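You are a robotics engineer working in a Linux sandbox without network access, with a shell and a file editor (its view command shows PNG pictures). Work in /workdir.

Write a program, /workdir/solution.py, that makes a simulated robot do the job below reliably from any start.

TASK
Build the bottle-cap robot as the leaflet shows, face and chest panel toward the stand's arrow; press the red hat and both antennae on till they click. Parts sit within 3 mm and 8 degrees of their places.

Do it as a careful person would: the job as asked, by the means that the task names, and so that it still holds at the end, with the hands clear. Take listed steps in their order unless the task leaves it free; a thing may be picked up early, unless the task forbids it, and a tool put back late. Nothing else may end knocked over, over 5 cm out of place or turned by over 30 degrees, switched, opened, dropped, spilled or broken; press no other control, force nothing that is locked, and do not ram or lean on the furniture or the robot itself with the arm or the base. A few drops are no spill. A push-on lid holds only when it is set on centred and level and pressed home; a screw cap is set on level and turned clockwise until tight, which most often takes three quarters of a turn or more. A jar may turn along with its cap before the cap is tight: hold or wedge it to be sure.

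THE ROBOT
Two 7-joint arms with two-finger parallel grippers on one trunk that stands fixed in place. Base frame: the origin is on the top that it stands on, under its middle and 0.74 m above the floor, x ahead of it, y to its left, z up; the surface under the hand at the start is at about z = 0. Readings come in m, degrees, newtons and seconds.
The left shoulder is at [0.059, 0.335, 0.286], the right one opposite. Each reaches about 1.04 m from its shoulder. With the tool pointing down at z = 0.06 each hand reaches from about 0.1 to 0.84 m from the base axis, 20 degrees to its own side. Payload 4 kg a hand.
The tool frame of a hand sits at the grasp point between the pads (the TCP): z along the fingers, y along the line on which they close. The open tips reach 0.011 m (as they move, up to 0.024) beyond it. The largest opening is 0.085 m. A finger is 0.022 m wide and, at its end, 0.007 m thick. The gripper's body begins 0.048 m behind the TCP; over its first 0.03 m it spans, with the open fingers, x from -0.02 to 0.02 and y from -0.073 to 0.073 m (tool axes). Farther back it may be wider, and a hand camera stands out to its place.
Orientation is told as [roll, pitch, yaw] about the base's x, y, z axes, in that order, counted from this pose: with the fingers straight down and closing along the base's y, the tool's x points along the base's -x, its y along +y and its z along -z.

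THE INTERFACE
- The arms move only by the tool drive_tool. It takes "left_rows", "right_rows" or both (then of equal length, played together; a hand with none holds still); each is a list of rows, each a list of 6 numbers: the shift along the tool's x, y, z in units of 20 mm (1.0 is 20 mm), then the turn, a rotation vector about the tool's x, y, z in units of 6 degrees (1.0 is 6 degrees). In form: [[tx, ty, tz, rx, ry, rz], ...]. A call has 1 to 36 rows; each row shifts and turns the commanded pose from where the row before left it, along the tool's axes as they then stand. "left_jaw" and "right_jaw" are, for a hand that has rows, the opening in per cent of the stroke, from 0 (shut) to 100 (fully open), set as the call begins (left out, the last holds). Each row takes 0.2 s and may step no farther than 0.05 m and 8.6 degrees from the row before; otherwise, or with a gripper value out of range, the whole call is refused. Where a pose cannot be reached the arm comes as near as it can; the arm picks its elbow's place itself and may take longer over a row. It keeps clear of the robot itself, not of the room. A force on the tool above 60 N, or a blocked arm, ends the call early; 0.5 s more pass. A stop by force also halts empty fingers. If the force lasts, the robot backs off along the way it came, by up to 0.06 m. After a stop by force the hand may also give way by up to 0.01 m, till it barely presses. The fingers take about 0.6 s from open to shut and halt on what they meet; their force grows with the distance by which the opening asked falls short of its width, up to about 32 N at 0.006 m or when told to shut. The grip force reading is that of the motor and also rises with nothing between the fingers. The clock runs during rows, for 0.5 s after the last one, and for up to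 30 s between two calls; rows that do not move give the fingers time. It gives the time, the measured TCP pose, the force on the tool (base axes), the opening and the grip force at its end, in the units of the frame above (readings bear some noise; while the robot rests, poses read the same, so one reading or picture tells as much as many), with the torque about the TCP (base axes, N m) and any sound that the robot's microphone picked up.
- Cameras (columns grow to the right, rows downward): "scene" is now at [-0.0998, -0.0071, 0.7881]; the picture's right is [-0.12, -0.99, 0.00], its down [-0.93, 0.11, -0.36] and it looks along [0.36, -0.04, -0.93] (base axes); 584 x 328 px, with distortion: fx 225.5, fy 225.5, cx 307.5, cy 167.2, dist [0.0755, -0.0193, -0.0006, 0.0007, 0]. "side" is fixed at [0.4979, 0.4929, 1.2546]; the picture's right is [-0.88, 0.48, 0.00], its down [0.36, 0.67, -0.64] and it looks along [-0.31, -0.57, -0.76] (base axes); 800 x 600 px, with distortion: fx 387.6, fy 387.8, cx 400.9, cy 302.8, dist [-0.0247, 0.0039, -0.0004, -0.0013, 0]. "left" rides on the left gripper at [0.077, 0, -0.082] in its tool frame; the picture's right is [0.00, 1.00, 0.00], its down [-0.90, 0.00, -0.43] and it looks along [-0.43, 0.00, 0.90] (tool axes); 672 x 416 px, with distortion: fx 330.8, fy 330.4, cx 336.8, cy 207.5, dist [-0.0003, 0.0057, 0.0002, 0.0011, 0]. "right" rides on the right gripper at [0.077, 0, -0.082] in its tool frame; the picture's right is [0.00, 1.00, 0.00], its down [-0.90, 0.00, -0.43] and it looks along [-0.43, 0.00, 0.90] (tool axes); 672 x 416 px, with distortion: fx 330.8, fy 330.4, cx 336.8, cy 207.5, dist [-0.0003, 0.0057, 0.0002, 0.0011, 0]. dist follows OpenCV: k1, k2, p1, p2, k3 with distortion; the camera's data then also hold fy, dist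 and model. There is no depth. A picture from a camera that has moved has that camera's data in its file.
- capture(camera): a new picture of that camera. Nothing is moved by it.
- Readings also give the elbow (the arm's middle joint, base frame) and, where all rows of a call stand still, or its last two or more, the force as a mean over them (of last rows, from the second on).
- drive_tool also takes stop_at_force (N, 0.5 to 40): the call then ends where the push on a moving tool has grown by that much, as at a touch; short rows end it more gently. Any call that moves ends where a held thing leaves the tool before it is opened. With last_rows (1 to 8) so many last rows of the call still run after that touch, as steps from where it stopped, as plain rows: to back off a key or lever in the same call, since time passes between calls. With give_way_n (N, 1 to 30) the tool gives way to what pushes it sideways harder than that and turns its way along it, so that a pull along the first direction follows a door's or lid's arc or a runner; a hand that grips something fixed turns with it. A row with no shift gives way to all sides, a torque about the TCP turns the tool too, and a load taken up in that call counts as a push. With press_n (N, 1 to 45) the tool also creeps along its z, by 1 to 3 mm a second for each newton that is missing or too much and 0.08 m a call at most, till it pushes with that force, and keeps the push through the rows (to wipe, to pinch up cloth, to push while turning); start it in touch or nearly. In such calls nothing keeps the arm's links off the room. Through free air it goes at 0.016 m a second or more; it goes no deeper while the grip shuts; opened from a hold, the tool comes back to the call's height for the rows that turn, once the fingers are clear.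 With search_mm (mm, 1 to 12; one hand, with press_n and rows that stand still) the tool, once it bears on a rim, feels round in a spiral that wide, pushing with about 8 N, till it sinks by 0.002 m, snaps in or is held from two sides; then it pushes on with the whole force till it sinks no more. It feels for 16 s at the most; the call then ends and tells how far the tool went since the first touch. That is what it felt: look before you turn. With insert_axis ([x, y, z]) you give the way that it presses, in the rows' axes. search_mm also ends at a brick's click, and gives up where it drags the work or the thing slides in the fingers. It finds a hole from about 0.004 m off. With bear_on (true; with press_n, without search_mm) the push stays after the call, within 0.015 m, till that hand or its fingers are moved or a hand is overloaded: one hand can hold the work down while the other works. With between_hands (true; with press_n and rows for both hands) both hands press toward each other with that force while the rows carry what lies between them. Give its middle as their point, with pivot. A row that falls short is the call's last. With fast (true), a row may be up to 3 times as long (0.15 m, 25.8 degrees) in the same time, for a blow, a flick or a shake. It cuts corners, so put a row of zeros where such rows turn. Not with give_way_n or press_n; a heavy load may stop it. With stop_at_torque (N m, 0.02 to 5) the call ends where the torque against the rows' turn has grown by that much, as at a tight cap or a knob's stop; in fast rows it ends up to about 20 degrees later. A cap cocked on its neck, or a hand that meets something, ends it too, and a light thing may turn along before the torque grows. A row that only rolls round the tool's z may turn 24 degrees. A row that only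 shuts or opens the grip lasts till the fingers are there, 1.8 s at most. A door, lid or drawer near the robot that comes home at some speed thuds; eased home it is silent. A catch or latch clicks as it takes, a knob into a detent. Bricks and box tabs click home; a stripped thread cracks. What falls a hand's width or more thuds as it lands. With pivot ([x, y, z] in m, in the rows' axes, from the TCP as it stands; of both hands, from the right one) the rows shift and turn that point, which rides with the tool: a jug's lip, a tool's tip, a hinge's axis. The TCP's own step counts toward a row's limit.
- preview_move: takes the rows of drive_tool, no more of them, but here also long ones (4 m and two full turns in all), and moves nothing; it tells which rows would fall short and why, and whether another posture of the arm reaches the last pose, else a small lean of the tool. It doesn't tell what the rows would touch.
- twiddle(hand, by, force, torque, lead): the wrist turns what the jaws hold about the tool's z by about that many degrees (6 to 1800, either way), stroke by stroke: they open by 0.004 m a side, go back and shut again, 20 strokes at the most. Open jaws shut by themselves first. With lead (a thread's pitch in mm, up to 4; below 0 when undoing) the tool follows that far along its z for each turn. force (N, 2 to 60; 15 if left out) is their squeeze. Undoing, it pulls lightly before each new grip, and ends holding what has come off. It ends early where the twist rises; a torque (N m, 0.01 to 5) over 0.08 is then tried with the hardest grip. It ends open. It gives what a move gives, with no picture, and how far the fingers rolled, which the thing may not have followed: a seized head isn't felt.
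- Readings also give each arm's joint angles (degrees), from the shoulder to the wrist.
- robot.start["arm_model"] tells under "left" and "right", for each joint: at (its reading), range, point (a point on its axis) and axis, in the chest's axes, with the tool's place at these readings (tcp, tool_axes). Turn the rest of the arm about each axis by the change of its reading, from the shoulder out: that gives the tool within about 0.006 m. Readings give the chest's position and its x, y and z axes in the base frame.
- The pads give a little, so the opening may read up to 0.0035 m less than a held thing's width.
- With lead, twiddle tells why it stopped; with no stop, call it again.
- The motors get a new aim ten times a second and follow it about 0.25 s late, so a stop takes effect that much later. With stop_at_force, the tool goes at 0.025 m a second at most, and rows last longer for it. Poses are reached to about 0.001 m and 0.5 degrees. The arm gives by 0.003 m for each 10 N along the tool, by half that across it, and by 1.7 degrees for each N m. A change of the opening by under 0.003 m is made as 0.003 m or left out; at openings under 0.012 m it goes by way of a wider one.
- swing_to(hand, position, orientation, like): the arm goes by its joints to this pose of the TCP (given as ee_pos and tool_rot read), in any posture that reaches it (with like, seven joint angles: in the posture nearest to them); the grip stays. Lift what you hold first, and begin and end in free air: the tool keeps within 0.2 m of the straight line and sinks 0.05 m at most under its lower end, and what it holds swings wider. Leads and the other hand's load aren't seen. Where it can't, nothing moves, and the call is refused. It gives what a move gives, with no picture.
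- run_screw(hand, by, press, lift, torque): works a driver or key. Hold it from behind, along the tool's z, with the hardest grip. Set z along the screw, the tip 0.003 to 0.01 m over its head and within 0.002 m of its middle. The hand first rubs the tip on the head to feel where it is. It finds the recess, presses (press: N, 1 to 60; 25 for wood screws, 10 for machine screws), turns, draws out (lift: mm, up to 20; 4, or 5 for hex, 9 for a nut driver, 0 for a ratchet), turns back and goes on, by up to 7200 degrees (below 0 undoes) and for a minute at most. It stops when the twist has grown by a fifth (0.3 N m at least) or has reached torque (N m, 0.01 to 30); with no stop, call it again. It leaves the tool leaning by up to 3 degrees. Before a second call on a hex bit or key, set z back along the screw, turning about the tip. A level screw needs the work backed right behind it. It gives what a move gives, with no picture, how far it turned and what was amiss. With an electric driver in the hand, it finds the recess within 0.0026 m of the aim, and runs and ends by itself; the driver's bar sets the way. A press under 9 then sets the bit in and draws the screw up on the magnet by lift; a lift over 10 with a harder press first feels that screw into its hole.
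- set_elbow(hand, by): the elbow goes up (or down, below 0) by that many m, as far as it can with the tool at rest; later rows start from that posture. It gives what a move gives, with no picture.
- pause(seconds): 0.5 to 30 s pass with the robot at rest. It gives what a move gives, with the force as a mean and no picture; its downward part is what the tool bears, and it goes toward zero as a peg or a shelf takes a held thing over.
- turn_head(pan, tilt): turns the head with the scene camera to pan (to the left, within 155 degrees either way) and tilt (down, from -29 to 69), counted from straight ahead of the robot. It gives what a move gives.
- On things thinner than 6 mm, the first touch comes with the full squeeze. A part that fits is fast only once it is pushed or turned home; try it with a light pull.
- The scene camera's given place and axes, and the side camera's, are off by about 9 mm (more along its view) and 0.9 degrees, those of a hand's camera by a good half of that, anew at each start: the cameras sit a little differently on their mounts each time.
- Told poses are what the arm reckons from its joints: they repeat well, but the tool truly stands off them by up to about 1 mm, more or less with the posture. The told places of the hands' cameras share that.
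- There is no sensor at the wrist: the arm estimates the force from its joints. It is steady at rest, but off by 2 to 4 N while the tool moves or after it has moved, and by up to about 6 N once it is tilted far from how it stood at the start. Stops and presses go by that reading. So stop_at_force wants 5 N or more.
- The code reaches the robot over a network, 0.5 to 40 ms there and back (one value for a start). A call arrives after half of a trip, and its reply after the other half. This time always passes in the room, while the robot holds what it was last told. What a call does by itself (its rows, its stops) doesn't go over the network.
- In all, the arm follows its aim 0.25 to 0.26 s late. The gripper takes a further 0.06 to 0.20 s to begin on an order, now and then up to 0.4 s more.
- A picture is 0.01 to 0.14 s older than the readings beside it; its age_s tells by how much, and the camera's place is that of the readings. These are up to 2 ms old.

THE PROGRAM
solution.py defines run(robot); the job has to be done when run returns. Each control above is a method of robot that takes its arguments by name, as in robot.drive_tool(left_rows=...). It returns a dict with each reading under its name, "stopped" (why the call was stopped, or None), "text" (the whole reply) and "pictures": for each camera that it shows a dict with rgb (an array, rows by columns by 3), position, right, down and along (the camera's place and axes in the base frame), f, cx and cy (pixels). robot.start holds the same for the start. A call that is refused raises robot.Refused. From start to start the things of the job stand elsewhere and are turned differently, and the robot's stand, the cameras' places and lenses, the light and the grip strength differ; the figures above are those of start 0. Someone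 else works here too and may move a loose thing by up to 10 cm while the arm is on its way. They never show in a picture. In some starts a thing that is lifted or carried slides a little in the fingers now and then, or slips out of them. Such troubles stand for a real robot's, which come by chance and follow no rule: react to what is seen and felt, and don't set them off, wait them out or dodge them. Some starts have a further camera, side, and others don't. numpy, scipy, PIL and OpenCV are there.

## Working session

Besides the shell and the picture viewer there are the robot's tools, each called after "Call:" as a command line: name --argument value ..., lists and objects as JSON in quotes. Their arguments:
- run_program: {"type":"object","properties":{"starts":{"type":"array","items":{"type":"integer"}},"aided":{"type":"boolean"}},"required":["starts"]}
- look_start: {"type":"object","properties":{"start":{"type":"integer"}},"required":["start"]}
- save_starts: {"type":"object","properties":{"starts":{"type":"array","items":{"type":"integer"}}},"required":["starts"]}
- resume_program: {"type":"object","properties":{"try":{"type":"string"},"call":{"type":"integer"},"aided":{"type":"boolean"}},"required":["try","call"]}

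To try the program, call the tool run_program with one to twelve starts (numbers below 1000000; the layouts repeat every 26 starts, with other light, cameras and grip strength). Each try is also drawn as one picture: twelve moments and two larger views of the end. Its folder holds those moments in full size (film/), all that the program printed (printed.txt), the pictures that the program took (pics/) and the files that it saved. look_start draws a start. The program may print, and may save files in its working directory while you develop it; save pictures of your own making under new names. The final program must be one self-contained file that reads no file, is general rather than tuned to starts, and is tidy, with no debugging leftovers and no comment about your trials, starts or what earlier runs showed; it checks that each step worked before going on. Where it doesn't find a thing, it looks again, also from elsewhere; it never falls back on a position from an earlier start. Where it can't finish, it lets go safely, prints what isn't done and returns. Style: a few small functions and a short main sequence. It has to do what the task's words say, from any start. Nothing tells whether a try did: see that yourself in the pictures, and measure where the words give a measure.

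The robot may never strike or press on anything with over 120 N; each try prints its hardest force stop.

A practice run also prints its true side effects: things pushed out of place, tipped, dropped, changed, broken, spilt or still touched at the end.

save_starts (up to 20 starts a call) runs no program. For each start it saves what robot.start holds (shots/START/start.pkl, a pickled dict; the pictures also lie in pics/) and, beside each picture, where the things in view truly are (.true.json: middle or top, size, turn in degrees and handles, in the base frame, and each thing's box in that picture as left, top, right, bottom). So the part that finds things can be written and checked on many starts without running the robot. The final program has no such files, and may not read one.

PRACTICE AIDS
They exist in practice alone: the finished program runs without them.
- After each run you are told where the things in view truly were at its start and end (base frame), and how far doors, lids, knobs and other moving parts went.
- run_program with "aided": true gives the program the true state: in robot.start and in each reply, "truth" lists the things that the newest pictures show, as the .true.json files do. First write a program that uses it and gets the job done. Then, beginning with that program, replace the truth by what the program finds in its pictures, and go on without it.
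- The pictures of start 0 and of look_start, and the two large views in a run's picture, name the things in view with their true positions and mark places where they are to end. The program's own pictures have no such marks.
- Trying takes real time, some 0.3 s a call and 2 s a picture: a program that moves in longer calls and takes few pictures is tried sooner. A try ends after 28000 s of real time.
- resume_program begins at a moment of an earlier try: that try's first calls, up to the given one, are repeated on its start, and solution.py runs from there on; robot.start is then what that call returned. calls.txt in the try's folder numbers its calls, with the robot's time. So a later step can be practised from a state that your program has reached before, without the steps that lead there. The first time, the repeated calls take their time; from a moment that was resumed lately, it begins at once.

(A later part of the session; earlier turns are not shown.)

```bash
cd /workdir; cat src/e_bench.py
```

```text
# ---------------------------------------------------------------- the workplace

WALL = blank(slab(400, 2400, 0, 1500, x=200), pitch=400)
BASE = blank(lathe((62, 0), (62, 340), sides=16))
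POLE = blank(np.vstack([slab(100, 100, 0, 1, x=-30), slab(100, 120, 850, 851, x=-100)]), pitch=20)
RIM = [slab(306, 4, 0, 14, y=y) for y in (-106, 106)] + [slab(4, 216, 0, 14, x=x) for x in (-151, 151)]
RIM_AND_BLOCKS = blank(*RIM, *BLOCKS, pitch=4)
LEAFLET = blank(np.array([[x, y, z] for x in (-360, 260) for y, z in ((128, 0), (224, 275), (380, 275), (380, 0))]), pitch=25)
UP = np.array([0, 0, 1])
SLANTS = [apply(turn('yz', angles), UP) for angles in product((30, 60), range(0, 360, 45))]
# Ways round for a swing: three joint angles of a drawn-in arm, how far the forearm has turned by then,
# and from which to which part of its turn the shoulder keeps to them.
DRAWN_IN = [(10, 95, 70), (-5, 115, 50), (20, 65, 80), (0, 95, 20), (-10, 130, 60)]
VIAS = [(*posture, roll, *part) for part, posture, roll in product([(0.5, 0.5), (0, 0), (1, 1), (0, 1)], DRAWN_IN, (0.5, 0, 1))]
ROAMING = np.array([(-160, -40, 0, 30, -110, -105, -160), (160, 70, 0, 138, 110, 105, 160)])   # joint angles for a search
STRIDE = np.array([2, 2, 3, 2, 4, 4, 8])   # turns of the joints that move the hand about equally far


def way_points(first, last, lift, bend, pitch, roll, *parts):
    """The joint angles on a way round from the first to the last."""
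    turned = [first + (last - first) * (part, 0, 1, 0, roll, 0, 0.5) for part in sorted(set(parts))]
    return [joints * (1, 0, 1, 0, 1, 0, 1) + (0, lift, 0, bend, 0, pitch, 0) for joints in turned]


def shortened(path, free):
    """The rest of a path after its first point, without the points that a free swing can leave out."""
    if len(path) == 1:
        return []
    ahead = next(index for index in range(len(path) - 1, 0, -1) if index == 1 or free(path[0], path[index]))
    return [path[ahead], *shortened(path[ahead:], free)]


def around_tray(pose):
    """The tray's rim and blocks, and the leaflet and the wall behind it."""
    if pose[0, 1] < 0:
        pose = pose @ turn('z', 180)
    pose = shift(*pose[:3, 3]) @ turn('z', np.degrees(np.arctan2(pose[1, 0], pose[0, 0])))
    return [Placed(RIM_AND_BLOCKS, pose), Placed(LEAFLET, pose), Placed(WALL, shift(pose[0, 3] + 375))]


def side_wall(y):
    return Placed(WALL, shift(y=y) @ turn('z', 90))


def apart(a, b):
    return norm(a.middle - b.middle) > 10 and clearance([a], [b], 1) > -3


def bottom(shapes):
    return min(shape.low[2] for shape in shapes)


def persist(action, bench, *details):
    """Tries something again where it goes wrong, the hands drawn back in between."""
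    for _ in range(10):
        try:
            return action(bench, *details)
        except Snag as snag:
            reason = snag
            for arm in bench.arms:
                bench.rise(arm)
    raise Lost(reason)


class Bench:
    """What stands where, and how the arms get about among it and look at it."""

    def __init__(self, robot):
        self.arms = [Arm(robot, 'right'), Arm(robot, 'left')]
        self.loose, self.built, self.scenery = [], [], []
        self.trunk = [Placed(BASE, shift(*arm.shoulder[:2])) for arm in self.arms] + [Placed(POLE, shift())]
        left = self.arms[1]
        self.wall = side_wall(max(450, *[shape.high[1] + 30 for shape in left.bulk(left.joints, 85)]))
        self.ceiling = 280   # what hasn't been seen may reach this high
        self.last_seen, self.failed, self.lifted, self.cap_tray = {}, [], None, None
        self.random = np.random.default_rng(0)

    def things(self, but=None):
        return [thing for thing in self.loose + self.built + self.scenery + self.trunk if thing is not but]

    def other(self, arm):
        return self.arms[arm is self.arms[0]]

    def obstacles(self, arm, but=None, parked=True):
        other = self.other(arm)
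        return [*self.things(but), self.wall, *other.bulk(PARKED if parked else other.joints, 85)]

    def room(self, arm, joints, obstacles):
        """The free space round the arm and what it holds; none where it stands nearly straight up."""
        if (abs(joints[[1, 3, 5]]) < (10, 55, 12)).all():
            return 0
        *shapes, upper_arm = arm.bulk(joints, arm.opening)
        shapes += arm.burden(shapes[0].pose)
        return min(clearance(shapes, obstacles, 16, 0), clearance([upper_arm], [self.wall], 16), bottom(shapes) - self.ceiling + 10)

    def use(self, arm):
        """Parks the other arm, high and out of the way."""
        other = self.other(arm)
        if abs(other.joints - PARKED).max() > 5:
            self.go(other, other.frames(PARKED)[-1])
        return arm

    def least_room(self, arm, path, obstacles, enough):
        """The least room along a path of joint angles; the search ends when it is no more than enough."""
        least = np.inf
        for first, last in zip(path, path[1:]):
            for joints in np.linspace(first, last, 3 + int(max(abs(last - first) / STRIDE))):
                least = min(least, self.room(arm, joints, obstacles))
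                if least <= enough:
                    return least
        return least

    def column(self, arm, tool, obstacles, way=UP):
        """A tool pose and the ones in line above it that the arm is free to rise to, each with its room."""
        column = [(self.room(arm, arm.solve(tool), obstacles), tool)]
        for higher in (shift(*way * lift) @ tool for lift in np.arange(15, 460 - tool[2, 3], 15)):
            room = self.room(arm, arm.solve(higher), obstacles)
            if arm.strain(higher) == np.inf or room < 2 <= column[-1][0] or (way is not UP and room < min(2, column[0][0])):
                break
            column.append((room, higher))
        return column

    def route(self, arm, starts, ends, obstacles):
        """The lowest of the starts and ends between which a swing is clear, and its joint angles."""
        best, lowest = (-np.inf,), min(starts[0][2, 3], ends[0][2, 3])
        for level, via in chain(product(np.arange(0, 460, 25) + lowest, [None]), product((lowest + 50, 200, 300), VIAS)):
            start, end = (next((tool for tool in tools if tool[2, 3] > level - 1), tools[-1]) for tools in (starts, ends))
            path = [arm.joints if start is arm.tool else arm.solve(start), arm.solve(end)]
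            if via is not None:
                path[1:1] = way_points(*path, *via)
                if any(arm.frames(joints)[-1][2, 3] < 200 or abs(joints[0]) > JOINT_LIMITS[0] for joints in path[1:-1]):
                    continue
            least = self.least_room(arm, path, obstacles, best[0])
            if least > best[0]:
                best = least, start, path[1:], end
            if best[0] > (15 if via is None else 8):
                break
        found = best[0] <= 8 and self.roam(arm, starts, ends, obstacles)
        if not found and best[0] < 2:
            raise Barred(f'the {arm.side} arm has no free way')
        return found or best[1:]

    def roam(self, arm, starts, ends, obstacles):
        """A route from two trees of random swings, high above the table, that grow till they meet; or None."""
        def free(first, last):
            return self.least_room(arm, [first, last], obstacles, 9) > 9

        def nearest(tree, joints):
            return min(tree, key=lambda branch: norm((branch[-1] - joints) / STRIDE))
        trees = [[[tool, arm.joints if tool is arm.tool else arm.solve(tool)] for tool in tools] for tools in (starts, ends)]
        trees = [[branch for branch in tree if self.room(arm, branch[-1], obstacles) > 9] for tree in trees]
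        for count, aim in enumerate(self.random.uniform(*ROAMING, (5000 * all(trees), 7))):
            branch = nearest(trees[count % 2], aim)
            new = branch[-1] + (aim - branch[-1]) * min(1, 15 / norm((aim - branch[-1]) / STRIDE))
            *shapes, upper_arm = arm.bulk(new, 85)
            if bottom(shapes) > 130 and clearance(shapes[:2], [upper_arm]) > 10 and free(branch[-1], new):
                trees[count % 2].append([*branch, new])
                mate = nearest(trees[1 - count % 2], new)
                if free(new, mate[-1]):
                    start, *path, end = [*branch, new, *mate[::-1]][::-1 if count % 2 else 1]
                    return start, shortened(path, free), end

    def go(self, arm, goal):
        """Moves the tool to a pose, straight if that is short and clear, else over the top.

        Close to the trunk, the arm keeps clear of it by itself.
        """
        forearm = arm.bulk(arm.joints, 0)[3:4]
        obstacles = [o for o in self.obstacles(arm, parked=False) if o not in self.trunk or clearance(forearm, [o]) > 8]
        way, rotation = goal[:3, 3] - arm.tool[:3, 3], between(arm.tool, goal)
        line = [shift(*way * part) @ arm.tool @ twist([0, 0, 0, *rotation * part]) for part in np.linspace(0, 1, 12)[1:]]
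        tight = (arm.strain(tool) == np.inf or self.room(arm, arm.solve(tool), obstacles) < 4 for tool in line)
        if norm(way) > 180 or norm(rotation) > 12 or any(tight):
            starts, ends = ([tool for _, tool in self.column(arm, pose, obstacles)] for pose in (arm.tool, goal))
            start, path, end = self.route(arm, starts, ends, obstacles)
            if start is not arm.tool:
                arm.push(start, 120)
                _, path, end = self.route(arm, [arm.tool], ends, obstacles)
            for joints in path:
                arm.swing(joints)
            if end is goal:
                return
        arm.glide(goal)

    def rise(self, arm):
        """Goes up till the hand and what it holds are free: straight if it can, else backward or at a slant."""
        obstacles = self.obstacles(arm)
        straight = self.column(arm, arm.tool, obstacles)
        others = (step for way in (-arm.tool[:3, 2], *SLANTS) for step in self.column(arm, arm.tool, obstacles, way))
        tool = next((tool for room, tool in chain(straight, others) if room > 12), straight[-1][1])
        if tool is not arm.tool:
            arm.push(tool, 60)

    def spread(self, arm, opening):
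        """Sets the empty fingers, where they have room for it."""
        arm.opening = max(arm.opening, opening)
        self.rise(arm)
        arm.jaws(opening)

    def shoot(self, arm, tool):
        """A picture from a tool pose, as a list."""
        self.go(arm, tool)
        return [arm.look()]

    def look_from(self, arm, options):
        """A picture from the cheapest of the (cost, tool pose) options that is free, as a list."""
        obstacles, options = self.obstacles(arm), by_cost((cost + arm.strain(tool), tool) for cost, tool in options)
        free = (tool for cost, tool in options if cost < np.inf and self.room(arm, arm.solve(tool), obstacles) > 10)
        for tool in islice(free, 2):
            with suppress(Barred):
                return self.shoot(self.use(arm), tool)
        return []

    def view(self, arm, target, distance, yaw):
        """A picture of a point; at yaw 180 the camera looks toward its own shoulder."""
        bearing = np.degrees(np.arctan2(*(target[:2] - arm.shoulder[:2])[::-1]))
        options = []
        for swivel, lean, way, scale in product((0, -25, 25), (0, 15, 30), range(0, 360, 60), (1, 1.15, 1.4)):
            tool = turn('z', bearing + yaw + swivel) @ turn('ZYZ', (way, lean, -way)) @ DOWN
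            tool[:3, 3] = target - apply(tool @ arm.mount, (0, 0, distance * scale))
            options.append((abs(swivel) / 30 + lean / 20 + 4 * (scale - 1), tool))
        return self.look_from(arm, options)

    def circle(self, arm, target, distance, yaws=(300, 180, 60)):
        return [shot for yaw in yaws for shot in self.view(arm, target, distance, yaw)]

    def nearest(self, point):
        """The arms, the one nearer to a point first."""
        return sorted(self.arms, key=lambda arm: norm(arm.shoulder - point))

    def peek(self, arm, tool, side):
        """A picture past the fingers, from beside a tool pose, of what lies ahead of it."""
        options = [(lift / 40 + abs(back - 50) / 30 + abs(aside - 35) / 25, raised(tool @ shift(-back, side * aside, -25), lift))
                   for lift, back, aside in product((0, 15, 30, 50, 80, 120), (50, 25, 0), (35, 15))]
        return self.look_from(arm, options)

    def peeks(self, arm, tool):
        return self.peek(arm, tool, 1) + self.peek(arm, tool, -1)

    def base(self, step):
        return next(thing for thing in self.built if thing.kind is step.base)

    def seat(self, step):
        return self.base(step).pose @ step.seat

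    def move_built(self, first, pose):
        """Gives a built thing a new pose; those set on after it go along."""
        move = pose @ self.built[first].back
        self.built[first:] = [Thing(thing.kind, move @ thing.pose) for thing in self.built[first:]]

    def locate(self, shots):
        """Follows the stand, the body and the head in pictures; gives the kinds that were seen."""
        seen = []
        for index, before in [(index, thing) for index, thing in enumerate(self.built) if thing.kind in PLAY]:
            kind, carried, others = before.kind, self.built[index].pose, self.things(self.built[index])
            starts = [before.pose] * bool(seen) + [carried @ turn('z', yaw) for yaw in (SWIVELS if kind is HEAD else [0])]
            lengths, pose = best_fit(kind.shape, starts, shots, PLAY[kind], others)
            if confirmed(lengths) and lengths[:, 0].sum() > 30:
                self.move_built(index, pose)
                seen.append(kind)
        return seen

    def follow_tray(self, shots):
        """Brings the tray's pose up to date with pictures; being light, it may have been shoved aside."""
        for span, doubt, needed in ((0, (2, 2, 0.5, 0.01, 0.01, 0.5), 0), (48, (10, 10, 0.5, 0.01, 0.01, 3), 4)):
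            starts = [shift(x, y) @ self.scenery[0].pose for x, y in product(range(-span, span + 1, 12), repeat=2)]
            lengths, pose = best_fit(TRAY.shape, starts, shots, doubt, self.loose + self.built)
            if confirmed(lengths, 2) and evidence(lengths) > needed:
                self.scenery = around_tray(pose)
            if evidence(lengths) > -2:
                return

    def missing(self, kind):
        held = [arm.held for arm in self.arms if arm.held]
        return sum(step.kind is kind for step in STEPS) - sum(thing.kind is kind for thing in self.loose + self.built + held)

    def review(self, shots, wanted=None):
        """Brings the tray and the loose parts up to date with pictures, and looks in them for missing parts."""
        self.follow_tray(shots)
        found = []
        for thing in list(self.loose):
            shape, others = thing.shape, self.things(thing)
            pose = fit(shape, thing.pose, shots, doubt_at_rest(thing.pose), others, (12, 8, 5, 3, 2))
            lengths = support(shape, pose, shots, others)
            in_view = sum(shot.shows(thing.skin[thing.skin[:, 2] > thing.middle[2]], others).mean() > 0.7 for shot in shots)
            if in_view > 1 or (in_view and not confirmed(lengths)) or (thing.kind is wanted and confirmed(lengths, 2)):
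                self.loose.remove(thing)
                self.last_seen[thing.kind] = thing.middle
                if confirmed(lengths, 2):
                    found.append((evidence(lengths), Thing(thing.kind, pose)))
        if wanted:
            found += detect(wanted, shots, [t for t in self.things() if t.shape is not wanted.shape], fallen=wanted is self.lifted)
        self.admit(found, shots)
        for kind in PARTS:
            if self.missing(kind):
                self.admit(detect(kind, shots, self.things(), fallen=kind is self.lifted), shots)

    def admit(self, found, shots):
        """Takes in things by the weight of their evidence, unless their place or number is taken."""
        for _, thing in sorted(found, key=lambda pair: -pair[0]):
            outside = all(fixed.distance([thing.middle], 1) > 0 for fixed in self.scenery)
            if self.missing(thing.kind) and outside and all(apart(thing, other) for other in self.loose + self.built):
                self.loose.append(face_first(thing, shots, self.things()))

    def sweep(self, near):
        """Pairs of pictures of ever farther places, starting near a point."""
        places = [near, *[np.array([x, y, 10]) for x in (-20, 110, 260, 410) for y in range(-620, 500, 160)]]
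        for place in sorted(places, key=lambda place: norm(place - near)):
            for arm in self.nearest(place):
                shots = [] if self.other(arm).held else self.circle(arm, place, 330, (220, 140, 60))
                if len(shots) > 1:
                    yield shots
                    break

    def find(self, kind):
        """The loose parts of a kind; those that have gone from sight are searched for."""
        sweep = self.sweep(self.last_seen.get(kind, self.scenery[0].middle))
        while self.missing(kind):
            shots = next(sweep, None)
            if not shots:
                raise Lost(f'the {kind.name} is not to be seen')
            self.review(shots)
        return [thing for thing in self.loose if thing.kind is kind]

    def sight(self, kind, shots):
        """The best sighting of the stand or the tray in any one picture."""
        for shots in chain([shots], self.sweep(np.array([300, -200, 10]))):
            found = [pair for shot in shots for pair in detect(kind, [shot], times=1)]
            if found:
                return max(found, key=lambda pair: pair[0])[1]
        raise Lost(f'the {kind.name} is not to be seen')

    def relocate(self, arm):
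        """Looks at all that is built from all round and gives the kinds seen; a stand that has gone is searched for."""
        for _ in range(2):
            stand, top = self.built[0].pose, max(thing.high[2] for thing in self.built)
            shots = self.circle(arm, apply(stand, (0, 0, top)), 250)
            seen = self.locate(shots)
            if STAND in seen:
                break
            found = self.sight(STAND, shots).pose
            self.move_built(0, raised(found, stand[2, 3] - found[2, 3]))
        return seen

    def study_stand(self, arm):
        """Looks at the stand from all round, and calibrates the arm's camera on it; gives the pictures."""
        shots, told = self.circle(arm, apply(self.built[0].pose, (0, 0, 20)), 270, (320, 250, 180, 110, 40)), arm.mount
        sightings = {shot: found[0][1].pose for shot in shots for found in [detect(STAND, [shot], times=1)] if found}
        if len(sightings) > 2:
            stand = calibrate(arm, list(sightings.items()))
            if confirmed(support(STAND.shape, stand, list(sightings)), len(sightings)):
                self.built = [Thing(STAND, stand)]
                return shots
        arm.mount = told
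        self.built = [self.sight(STAND, shots[-1:])]
        raise Snag('the views of the stand do not agree')

    def survey(self):
        """Looks over the table with both hands, for the stand, the tray and all the parts."""
        for arm in self.arms:
            arm.push(raised(arm.tool, max(0, self.ceiling + 30 - arm.tool[2, 3])), 120)
        shots = []
        for arm, bearings in zip(self.arms[::-1], ((0, -30, -60), (60, 30, 0, -35, -70))):
            for bearing in bearings:
                shots += self.view(arm, apply(shift(*arm.shoulder[:2]) @ turn('z', bearing), (270, 0, 0)), 420, 180)
        self.built = [self.sight(STAND, shots)]
        self.scenery = around_tray(self.sight(TRAY, shots).pose)
        self.ceiling = 140
        for arm in self.arms:
            shots += persist(Bench.study_stand, self, arm)
        tray = self.sight(TRAY, shots).pose
        self.scenery = around_tray(fit(TRAY.shape, tray, shots, doubt_at_rest(tray)))
        self.review(shots)
        self.wall = side_wall(max([450] + [thing.middle[1] + 190 for thing in self.loose]))
        for kind in PARTS:
            self.find(kind)
        self.cap_tray = np.mean([thing.middle[:2] for thing in self.loose if thing.kind in CAPS], axis=0)
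        self.ceiling = 14
```

```bash
cd /workdir; cat src/f_plan.py src/z_dev.py; cat vw.py lg.sh mkres.py; cat dev.py
```

```text
# ---------------------------------------------------------------- choosing grips

Hold = namedtuple('Hold', 'cost tool opening')
Plan = namedtuple('Plan', 'cost thing arm grip take put')
NO_HOLD, NO_PLAN = Hold(np.inf, None, None), Plan(np.inf, *[None] * 5)
FAIR_COST = 9


def by_cost(options):
    return sorted(options, key=lambda option: option[0])


def spins(kind, pose):
    """(cost, pose) pairs for the turns of a part about its axis that leave it the same."""
    if not kind.round:
        return [(0, pose)]
    if abs(pose[2, 2]) > 0.9:
        return [(0, pose @ turn('z', angle)) for angle in range(0, 360, 15)]
    down = np.degrees(np.arctan2(-pose[2, 1], -pose[2, 0]))
    return [(abs(angle) / 15, pose @ turn('z', down + angle)) for angle in range(-45, 46, 15)]


def best_hold(bench, arm, grip, places, floor, but=None, limit=np.inf):
    """The best way to have a grip on a part at one of the (cost, pose) places, coming from above."""
    options, obstacles = [], bench.obstacles(arm, but)
    for cost, pose in places:
        tool = pose @ grip.pose
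        if cost < limit and tool[2, 2] < 0.1 and bottom(hand(tool, grip.width)) > floor + 0.3:
            cost += max(arm.strain(raised(tool, lift)) for lift in (0, 40, 90))
            failures = sum(norm(tool[:3, 3] - t[:3, 3]) < 20 and norm(between(tool, t)) < 20 for t in bench.failed)
            cost += poor_view(tool) + (2 * failures if failures < 4 else np.inf)
            options += [Hold(cost + extra, tool, grip.width + slack) for slack, extra in ((14, 0), (8, 0.7), (4, 2))]
    best = NO_HOLD
    for option in by_cost(options):
        if option.cost >= min(best.cost, limit):
            break
        room = clearance(hand(option.tool, option.opening) + hand(option.tool, grip.width)[:1], obstacles, 6, 0.5)
        forearms = (arm.bulk(arm.solve(raised(option.tool, lift)), 0)[3] for lift in (0, 90))
        if room > 0.5 and clearance(forearms, obstacles, 16, 15) > 15:
            best = by_cost([best, option._replace(cost=option.cost + (6 - room) ** 2 / 10)])[0]
    return best


def best_arm(bench, options, places, but=None):
    """The arm that best has one of the grips at one of the places, and its hold."""
    holds = [(best_hold(bench, arm, grip, [(cost + grip.cost, pose) for cost, pose in places], 0, but), arm)
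             for arm, grip in product(bench.arms, options)]
    hold, arm = min(holds, key=lambda pair: pair[0].cost)
    if hold.cost == np.inf:
        raise Lost('neither hand can get at the head')
    return arm, hold


def takes(bench, thing, grips, limit=np.inf):
    """The ways to take a part, as plans that still lack its setting down."""
    plans = []
    for grip, arm in product(grips, bench.arms):
        cost = grip.cost + norm(thing.middle - arm.shoulder) / 300
        take = best_hold(bench, arm, grip, spins(thing.kind, thing.pose), thing.low[2], thing, limit - cost)
        if take.cost < np.inf:
            plans.append(Plan(cost + take.cost, thing, arm, grip, take, None))
    return plans


def best_plan(bench, plans, places):
    """The best of the plans, completed by setting the part at one of the places."""
    best = NO_PLAN
    for plan in by_cost(plans):
        if plan.cost < best.cost:
            put = best_hold(bench, plan.arm, plan.grip, places, TRAY_FLOOR, plan.thing, best.cost - plan.cost)
            best = by_cost([best, plan._replace(cost=plan.cost + put.cost, put=put)])[0]
    return best


def seats(step, seat):
    return [(drop / 10, pose) for drop in step.drops for _, pose in spins(step.kind, raised(seat, drop))]


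def clear_spots(bench, thing, rests):
    """The part, laid at free places on the two trays in all directions."""
    places = [bench.scenery[0].pose @ shift(x, y) for y, x in product((20, 50), (-40, 30, -100, 100))]
    places += [shift(*bench.cap_tray + (0, y)) for y in (0, -40)]
    for place, laid, yaw in product(places, [Placed(thing.shape, rest) for rest in rests], range(0, 360, 45)):
        there = Thing(thing.kind, place @ turn('z', yaw) @ shift(*-laid.middle[:2], TRAY_FLOOR - laid.low[2]) @ laid.pose)
        if clearance([there], bench.things(thing)) > 15:
            yield there


def best_stop(bench, plans, stops, grips, places):
    """The best of the plans to lay a part down at one of the stops; its cost includes going on from there to the places."""
    best = NO_PLAN
    for there in stops:
        plan = best_plan(bench, plans, spins(there.kind, raised(there.pose, 1)))
        if plan.cost < np.inf:
            after = best_plan(bench, takes(bench, there, grips, 8), places).cost
            best = by_cost([best, plan._replace(cost=min(after, 12) + plan.cost / 2 + 1)])[0]
            if best.cost < FAIR_COST:
                break
    return best


def way_round(bench, thing, places):
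    """A plan to lay a part down where it can be taken well, or at least where it can be stood up."""
    kind, stops = thing.kind, list(clear_spots(bench, thing, thing.kind.rests[:thing.kind.steady]))
    plans = by_cost(takes(bench, thing, [*kind.grips, *kind.rescues]))[:8]
    best = best_stop(bench, plans, stops, kind.grips, places)
    if best.cost < np.inf:
        return best
    upright = [(0, raised(there.pose, 1)) for there in stops]
    return best_stop(bench, plans, clear_spots(bench, thing, kind.falls), kind.rescues, upright)


def way_out(bench, thing):
    """How to drag a part to where it can be taken: (cost, arm, first tool pose, stroke, the part afterwards).

    Rolling is surer than sliding. A rolling part goes half as far as the fingertips, and has to stay under them.
    """
    kind, others, best = thing.kind, bench.things(), (np.inf,)
    top, axis = thing.skin[thing.skin[:, 2] > thing.high[2] - 1], unit(thing.pose[:3, 2] * (1, 1, 0))
    top[:, 2], snug = thing.high[2], min(clearance([thing], others), 0)
    spots = [(0, top.mean(0)), (3, top[np.argmin(top @ axis)] + 3 * axis), (3, top[np.argmax(top @ axis)] - 3 * axis)]
    for length, bearing in product((5, 10, 17), np.arange(0, 360, 30) + np.degrees(np.arctan2(axis[1], axis[0]))):
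        way = apply(turn('z', bearing), (length, 0, 0))
        path = [Thing(kind, shift(*way * part) @ thing.pose) for part in (0.3, 0.6, 1)]
        rolled = (way - axis * (way @ axis)) * (kind.round and abs(thing.pose[2, 2]) < 0.9)
        if clearance(path, others) < snug - 0.5:
            continue
        costs = [plan.cost for plan in takes(bench, path[-1], [*kind.grips, *kind.rescues], 9)]
        after = min(costs, default=20 - clearance(path[-1:], others, 10))
        for (off_centre, spot), arm, grip in product(spots, bench.arms, POKES):
            first = shift(*spot + rolled * (9 / length - 1)) @ turn('z', bearing)
            holds = [best_hold(bench, arm, grip, [(0, shift(*(way + rolled) * part) @ first)], 0) for part in (0, 0.5, 1)]
            cost = after + off_centre + grip.cost + max(hold.cost for hold in holds) / 2 + 8 * norm(way - rolled) / length
            best = by_cost([best, (cost, arm, holds[0].tool, way + rolled, path[-1])])[0]
    return best




# ---- development only
import pickle as _pk, time as _tm, sys as _sys, traceback as _tb
np.set_printoptions(suppress=True, precision=2, linewidth=200)
_LOG = []; _ST = {'bench': None, 't': 0, 'calls': 0}
def _b(T, mid=(0, 0, 0)):
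    v = T[:3, 0] if abs(T[2, 2]) > .9 else T[:3, 2]
    return '%s yaw %.1f tilt %.1f' % (apply(T, mid).round(1), np.degrees(np.arctan2(v[1], v[0])), np.degrees(np.arccos(np.clip(T[2, 2], -1, 1))))
_F = []
def _w(*a):
    if not _F: _F.append(open('log.txt', 'w'))
    print(*a, file=_F[0], flush=True)
def _p(*a): _w('[%d %.0fs #%d]' % (_ST['calls'], _ST['t'], len(_LOG)), *a)
def _dump(ts): return [(t.kind.name, t.pose.copy()) for t in ts]
def _wrap(owner, name, after=None, before=None):
    old = getattr(owner, name) if not isinstance(owner, dict) else owner[name]
    def new(*a, **k):
        if before: before(*a, **k)
        r = old(*a, **k)
        if after: after(r, *a, **k)
        return r
    if isinstance(owner, dict): owner[name] = new
    else: setattr(owner, name, new)
def _shot(_, shot, picture, arm):
    b = _ST['bench']; shot.n = len(_LOG)
    pic = {k: v for k, v in picture.items() if k != 'rgb'}; pic['png'] = cv2.imencode('.png', picture['rgb'])[1]
    stack = [f.name for f in _tb.extract_stack() if f.name not in ('new', '_shot', '<listcomp>', 'look')][-5:]
    _LOG.append(dict(pic=pic, side=arm.side, tool=arm.tool.copy(), opening=arm.opening, mount=arm.mount.copy(), casts=list(arm.casts), call=_ST['calls'],
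                     held=_dump([arm.held]) if arm.held else [], loose=_dump(b.loose), built=_dump(b.built), stack=stack))
_wrap(Shot, '__init__', _shot)
_wrap(Bench, '__init__', lambda r, b, *a: _ST.update(bench=b))
def _reviewed(r, b, shots, wanted=None):
    _p('review', [s.n for s in shots], wanted and wanted.name, 'missing', [k.name for k in PARTS if b.missing(k)], 'tray', _b(b.scenery[0].pose)[:32])
    for t in b.loose:
        if (not wanted and len(shots) > 9) or t.kind is wanted:
            l = support(t.kind.shape, t.pose, shots, b.things(t)); _w('      ', t.kind.name, _b(t.pose, t.kind.shape.middle), 'sup %.2f/%.0f' % (l[:, 0].sum() / (l[:, 1].sum() + 1e-9), l[:, 1].sum()))
_wrap(Bench, 'review', _reviewed)
_wrap(globals(), 'calibrate', lambda r, arm, s: _p('calibrated', arm.side, len(s), arm.mount[:3, 3], 'stand', _b(r)))
_wrap(Bench, 'survey', lambda r, b: _p('tray', _b(b.scenery[0].pose)))
_wrap(Snag, '__init__', lambda r, e, *a: _p('SNAG', *a))
def _sup(shape, pose, shots, others=()):
    l = support(shape, pose, shots, others); return ' '.join('%.2f/%.0f' % (a / (b + 1e-9), b) for a, b in l)
def _located(r, b, shots):
    _p('locate', [s.n for s in shots], [k.name for k in r])
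    for t in b.built:
        if t.kind in PLAY: _w('      ', t.kind.name, _b(t.pose), _sup(t.shape, t.pose, shots, b.things(t)))
_wrap(Bench, 'locate', _located)
def _rel(a, b): return '%s %s' % ((inv(a) @ b)[:3, 3].round(1), between(a, b).round(1))
def _held(r, arm, shot):
    if not r: return _p('held not seen')
    m = r.shape.middle; d = r.pose @ arm.held.back
    _p('held moved', (r.middle - arm.held.middle).round(1), between(np.eye(4), d).round(1), _sup(r.shape, r.pose, [shot.in_hand()]))
_wrap(globals(), 'as_held', _held)
_wrap(globals(), 'take', lambda r, b, plan: _p('taken, opening %.1f' % plan.arm.opening),
      lambda b, plan: _p('TAKE', plan.thing.kind.name, plan.arm.side, 'cost %.1f' % plan.cost, _b(plan.thing.pose, plan.thing.shape.middle), 'tilt %.0f/%.0f' % tuple(np.degrees(np.arccos(-t.tool[2, 2])) for t in (plan.take, plan.put)), 'w %.1f open %.1f' % (plan.grip.width, plan.take.opening)))
_wrap(globals(), 'way_out', lambda r, b, t: _p('DRAG', t.kind.name, _b(t.pose, t.shape.middle), r[0], r[3:4]))
_wrap(globals(), 'lay_down', None, lambda b, arm, put=None: _p('LAY DOWN'))
_wrap(globals(), 'do', None, lambda b, step: _p('==== STEP', len(b.built), step.kind.name))
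_wrap(globals(), 'press', lambda r, arm, force: _p('pressed', arm.clicked, arm.tool[:3, 3]))
_wrap(Arm, 'push', lambda r, arm, tool, speed, **k: (k or speed == 10) and _p('  push short %.1f' % r, (arm.tool[:3, 3] - tool[:3, 3]).round(1), 'z %.1f load %.1f open %.1f' % (arm.tool[2, 3], arm.load, arm.opening)))
def _inplace(r, b, step, shots, thing=None):
    shape, seat, others = step.kind.shape, b.seat(step), b.things(thing)
    pose = fit(shape, seat, shots, np.array([2, 2, 1, 1, 1, 5]), others)
    _p('in place', r, [s.n for s in shots], _rel(seat, pose), _sup(shape, pose, shots, others))
_wrap(globals(), 'in_place', _inplace)
class _Spy:
    def __init__(s, robot): s._r = robot; s.start = robot.start; s.Refused = robot.Refused; s.trace = []
    def __getattr__(s, name):
        def call(**k):
            r = getattr(s._r, name)(**k)
            _ST['calls'] += 1; _ST['t'] = r.get('time', _ST['t'])
            heard = [l for l in r['text'].split('\n') if l.startswith('heard')]
            if heard or r['stopped']: _p('   ', name, heard, r['stopped'])
            s.trace.append((name, k, {a: v for a, v in r.items() if a != 'pictures'}))
            return r
        return call
def _traced(job):
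    def run(robot):
        spy = _Spy(robot); t = _tm.process_time()
        try: job(spy)
        except Exception: _w(_tb.format_exc()); print('EXCEPTION')
        _p('END cpu %.0f pictures %d' % (_tm.process_time() - t, len(_LOG)))
        _pk.dump(dict(shots=_LOG, trace=spy.trace, built=_dump(_ST['bench'].built), mounts={a.side: a.mount for a in _ST['bench'].arms}, scenery=[t.pose for t in _ST['bench'].scenery]), open('log.pkl', 'wb'))
    return run
"""vw.py out run:n[:mode] ... ; mode h = zoom on held, f = full, sN = zoom on seat of step N"""
from dev import *
logs={}; ims=[]; SZ=int(os.environ.get('SZ',400))
for a in sys.argv[2:]:
    r,n,*m=a.split(':'); n=int(n); m=m[0] if m else 'f'
    L=logs.get(r) or logs.setdefault(r,Log(r)); sh=L.shot(n); b=L.state(n); e=L.e[n]
    if m=='h':
        t=things_of(e['held'])[0]; im=zoom(sh,t.shape,e['tool']@t.pose,SZ,2.0)
    elif m[0]=='s':
        st=STEPS[int(m[1:])-1]; im=zoom(sh,st.kind.shape,b.seat(st),SZ,1.8)
    else:
        im=draw(sh,[(t.shape,t.pose) for t in b.loose+b.built]+[(t.shape,e['tool']@t.pose) for t in things_of(e['held'])] if m=='f' else [])[::-1,::-1].copy()
    cv2.putText(im,a,(4,14),0,.45,(0,0,255),1); ims.append(im)
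sheet(ims,'v/%s.png'%sys.argv[1],int(os.environ.get('COLS',4 if ims[0].shape[0]==ims[0].shape[1] else 2)))
#!/bin/bash
# lg.sh run from to : log lines of steps from..to
awk -v a=$2 -v b=${3:-$2} '/==== STEP/{s=$6} s>=a && s<=b' runs/$1/log.txt | cut -c1-${W:-150} | uniq
"""mkres.py RUN step [extra code]: build a solution that resumes at the beginning of a step; prints the call number"""
import sys,re,pickle,base64,subprocess,glob
d=glob.glob('/workdir/runs/%s'%sys.argv[1])[0]; log=pickle.load(open(d+'/log.pkl','rb'))
call,n=map(int,re.search(r'\[(\d+) \d+s #(\d+)\] ==== STEP %s '%sys.argv[2],open(d+'/log.txt').read()).groups())
e=log['shots'][n]; L=lambda l:[(k,p.tolist()) for k,p in l]
import numpy as np
st=dict(ct=np.mean([p[:2,3] for k,p in log['shots'][19]['loose'] if 'cap' in k or 'leg' in k],axis=0).tolist(),loose=L(e['loose']),built=L(e['built']),tray=log['scenery'][0].tolist(),mounts={k:m.tolist() for k,m in log['mounts'].items()},
        casts={s:[c.tolist() for c in [x for x in log['shots'] if x['side']==s][-1]['casts']] for s in ('left','right')},wall=max([450]+[p[1,3]+190 for k,p in log['shots'][18]['loose']]))
open('/tmp/res.py','w').write('''
_STATE = %r
def _survey(b):
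    by = {k.name: k for k in PARTS + [STAND]}
    b.loose, b.built = ([Thing(by[k], np.array(p)) for k, p in _STATE[w]] for w in ('loose', 'built'))
    b.scenery = around_tray(np.array(_STATE['tray'])); b.wall = side_wall(float(_STATE['wall'])); b.ceiling = 14; b.cap_tray = np.array(_STATE['ct'])
    for a in b.arms: a.mount = np.array(_STATE['mounts'][a.side]); a.casts = [np.array(c) for c in _STATE['casts'][a.side]]
Bench.survey = _survey
_run, _do = run, do
def do(b, step):
    if [s is step for s in STEPS].index(True) + 1 >= len(b.built): _do(b, step)
def run(robot):
    robot.start = dict(robot.pause(seconds=0.5)); robot.start['pictures'] = {s: robot.capture(camera=s)['pictures'][s] for s in ('left', 'right')}
    _run(robot)
%s
'''%({**st,'wall':float(st['wall'])},sys.argv[3] if len(sys.argv)>3 else ''))
subprocess.run(['./build.sh','/tmp/res.py']); print('resume at call',call)
"""offline helpers"""
import sys,glob,pickle,time,json,os,types
import numpy as np,cv2
np.set_printoptions(suppress=True,precision=2,linewidth=200)
def source(): return ''.join(open(f).read() for f in sorted(glob.glob('/workdir/src/[a-y]_*.py')))
S=types.ModuleType('S'); sys.modules['S']=S
open('/tmp/S.py','w').write(source()); exec(compile(source(),'/tmp/S.py','exec'),S.__dict__)
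globals().update({k:v for k,v in S.__dict__.items() if not k.startswith('__')})
class Fake:
    def __init__(s,start): s.start=start
def draw(shot,things,scale=1,colour=(255,255,0)):
    im=cv2.resize(np.clip(shot.rgb*190,0,255).astype(np.uint8),None,fx=scale,fy=scale,interpolation=cv2.INTER_CUBIC)[...,::-1].copy()
    for shape,T in things:
        i,rim=shape.outline(apply(inv(T),shot.camera[:3,3]))
        for u,v in (shot.pixels(apply(T,shape.points[i]))+.5)*scale-.5:
            if abs(u)<1e4 and abs(v)<1e4: cv2.circle(im,(int(round(u)),int(round(v))),1 if scale>2.5 else 0,colour,-1)
    return im
def zoom(shot,shape,T,size=450,pad=1.25):
    c=shot.pixels(apply(T,shape.corners)); ww=max(np.ptp(c,axis=0).max()*pad,40); c=(c.max(0)+c.min(0))/2; sc=size/ww
    return cv2.getRectSubPix(draw(shot,[(shape,T)],sc),(size,size),tuple(map(float,np.round(c*sc))))[::-1,::-1].copy()
def sheet(ims,out,cols=3):
    ims=list(ims)
    while len(ims)%cols: ims.append(ims[0]*0)
    cv2.imwrite(out,np.vstack([np.hstack(ims[k:k+cols]) for k in range(0,len(ims),cols)]))
def tilt(T): return np.degrees(np.arccos(np.clip(T[2,2],-1,1)))
def brief(T,mid=(0,0,0)):
    v=T[:3,0] if T[2,2]>.9 else T[:3,2]
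    return '%s yaw %.1f tilt %.1f'%(apply(T,mid).round(1),np.degrees(np.arctan2(v[1],v[0])),tilt(T))
KINDS=[STAND,TRAY,WIDE_CAP,BLUE_LEG,ORANGE_LEG,NECK,BODY,HEAD,HAT,ARM,ANTENNA]
TRUE={'robot stand':STAND,'wide bottle cap':WIDE_CAP,'blue leg piece':BLUE_LEG,'orange leg piece':ORANGE_LEG,'bottle cap':NECK,'robot body':BODY,'robot head':HEAD,'toothpaste cap':HAT,'robot arm':ARM,'antenna':ANTENNA}
BYNAME={k.name:k for k in KINDS}
def things_of(l): return [Thing(BYNAME[n],p) for n,p in l]
class Log:
    def __init__(s,name):
        s.dir=sorted(glob.glob('/workdir/runs/%s*'%name))[-1]; d=pickle.load(open(s.dir+'/log.pkl','rb')); s.d=d; s.e=d['shots']; s.trace=d['trace']
        s.no=int(s.dir.split('start')[-1]); s.start=pickle.load(open('/workdir/shots/%d/start.pkl'%(s.no%26),'rb'))
        s.bench=Bench(Fake(s.start)); s.arms={a.side:a for a in s.bench.arms}
        for e in s.e: s.arms[e['side']].mount=e['mount']
        s.cache={}
        if 'mounts' in d:
            for k,m in d['mounts'].items(): s.arms[k].mount=m
            if d['scenery']: s.bench.scenery=around_tray(d['scenery'][0])
        else:
            for k,r in (('right',range(8,13)),('left',range(13,18))): calibrate(s.arms[k],[(s.shot(n),detect(STAND,[s.shot(n)],times=1)[0][1].pose) for n in r])
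    def shot(s,n):
        if n not in s.cache:
            e=s.e[n]; a=s.arms[e['side']]; a.tool=e['tool']; a.opening=e['opening']; a.casts=e['casts']; a.held=(things_of(e['held']) or [None])[0]
            s.cache[n]=Shot(dict(e['pic'],rgb=cv2.imdecode(e['pic']['png'],1)),a); a.held=None
        return s.cache[n]
    def state(s,n): s.bench.loose=things_of(s.e[n]['loose']); s.bench.built=things_of(s.e[n]['built']); return s.bench
```

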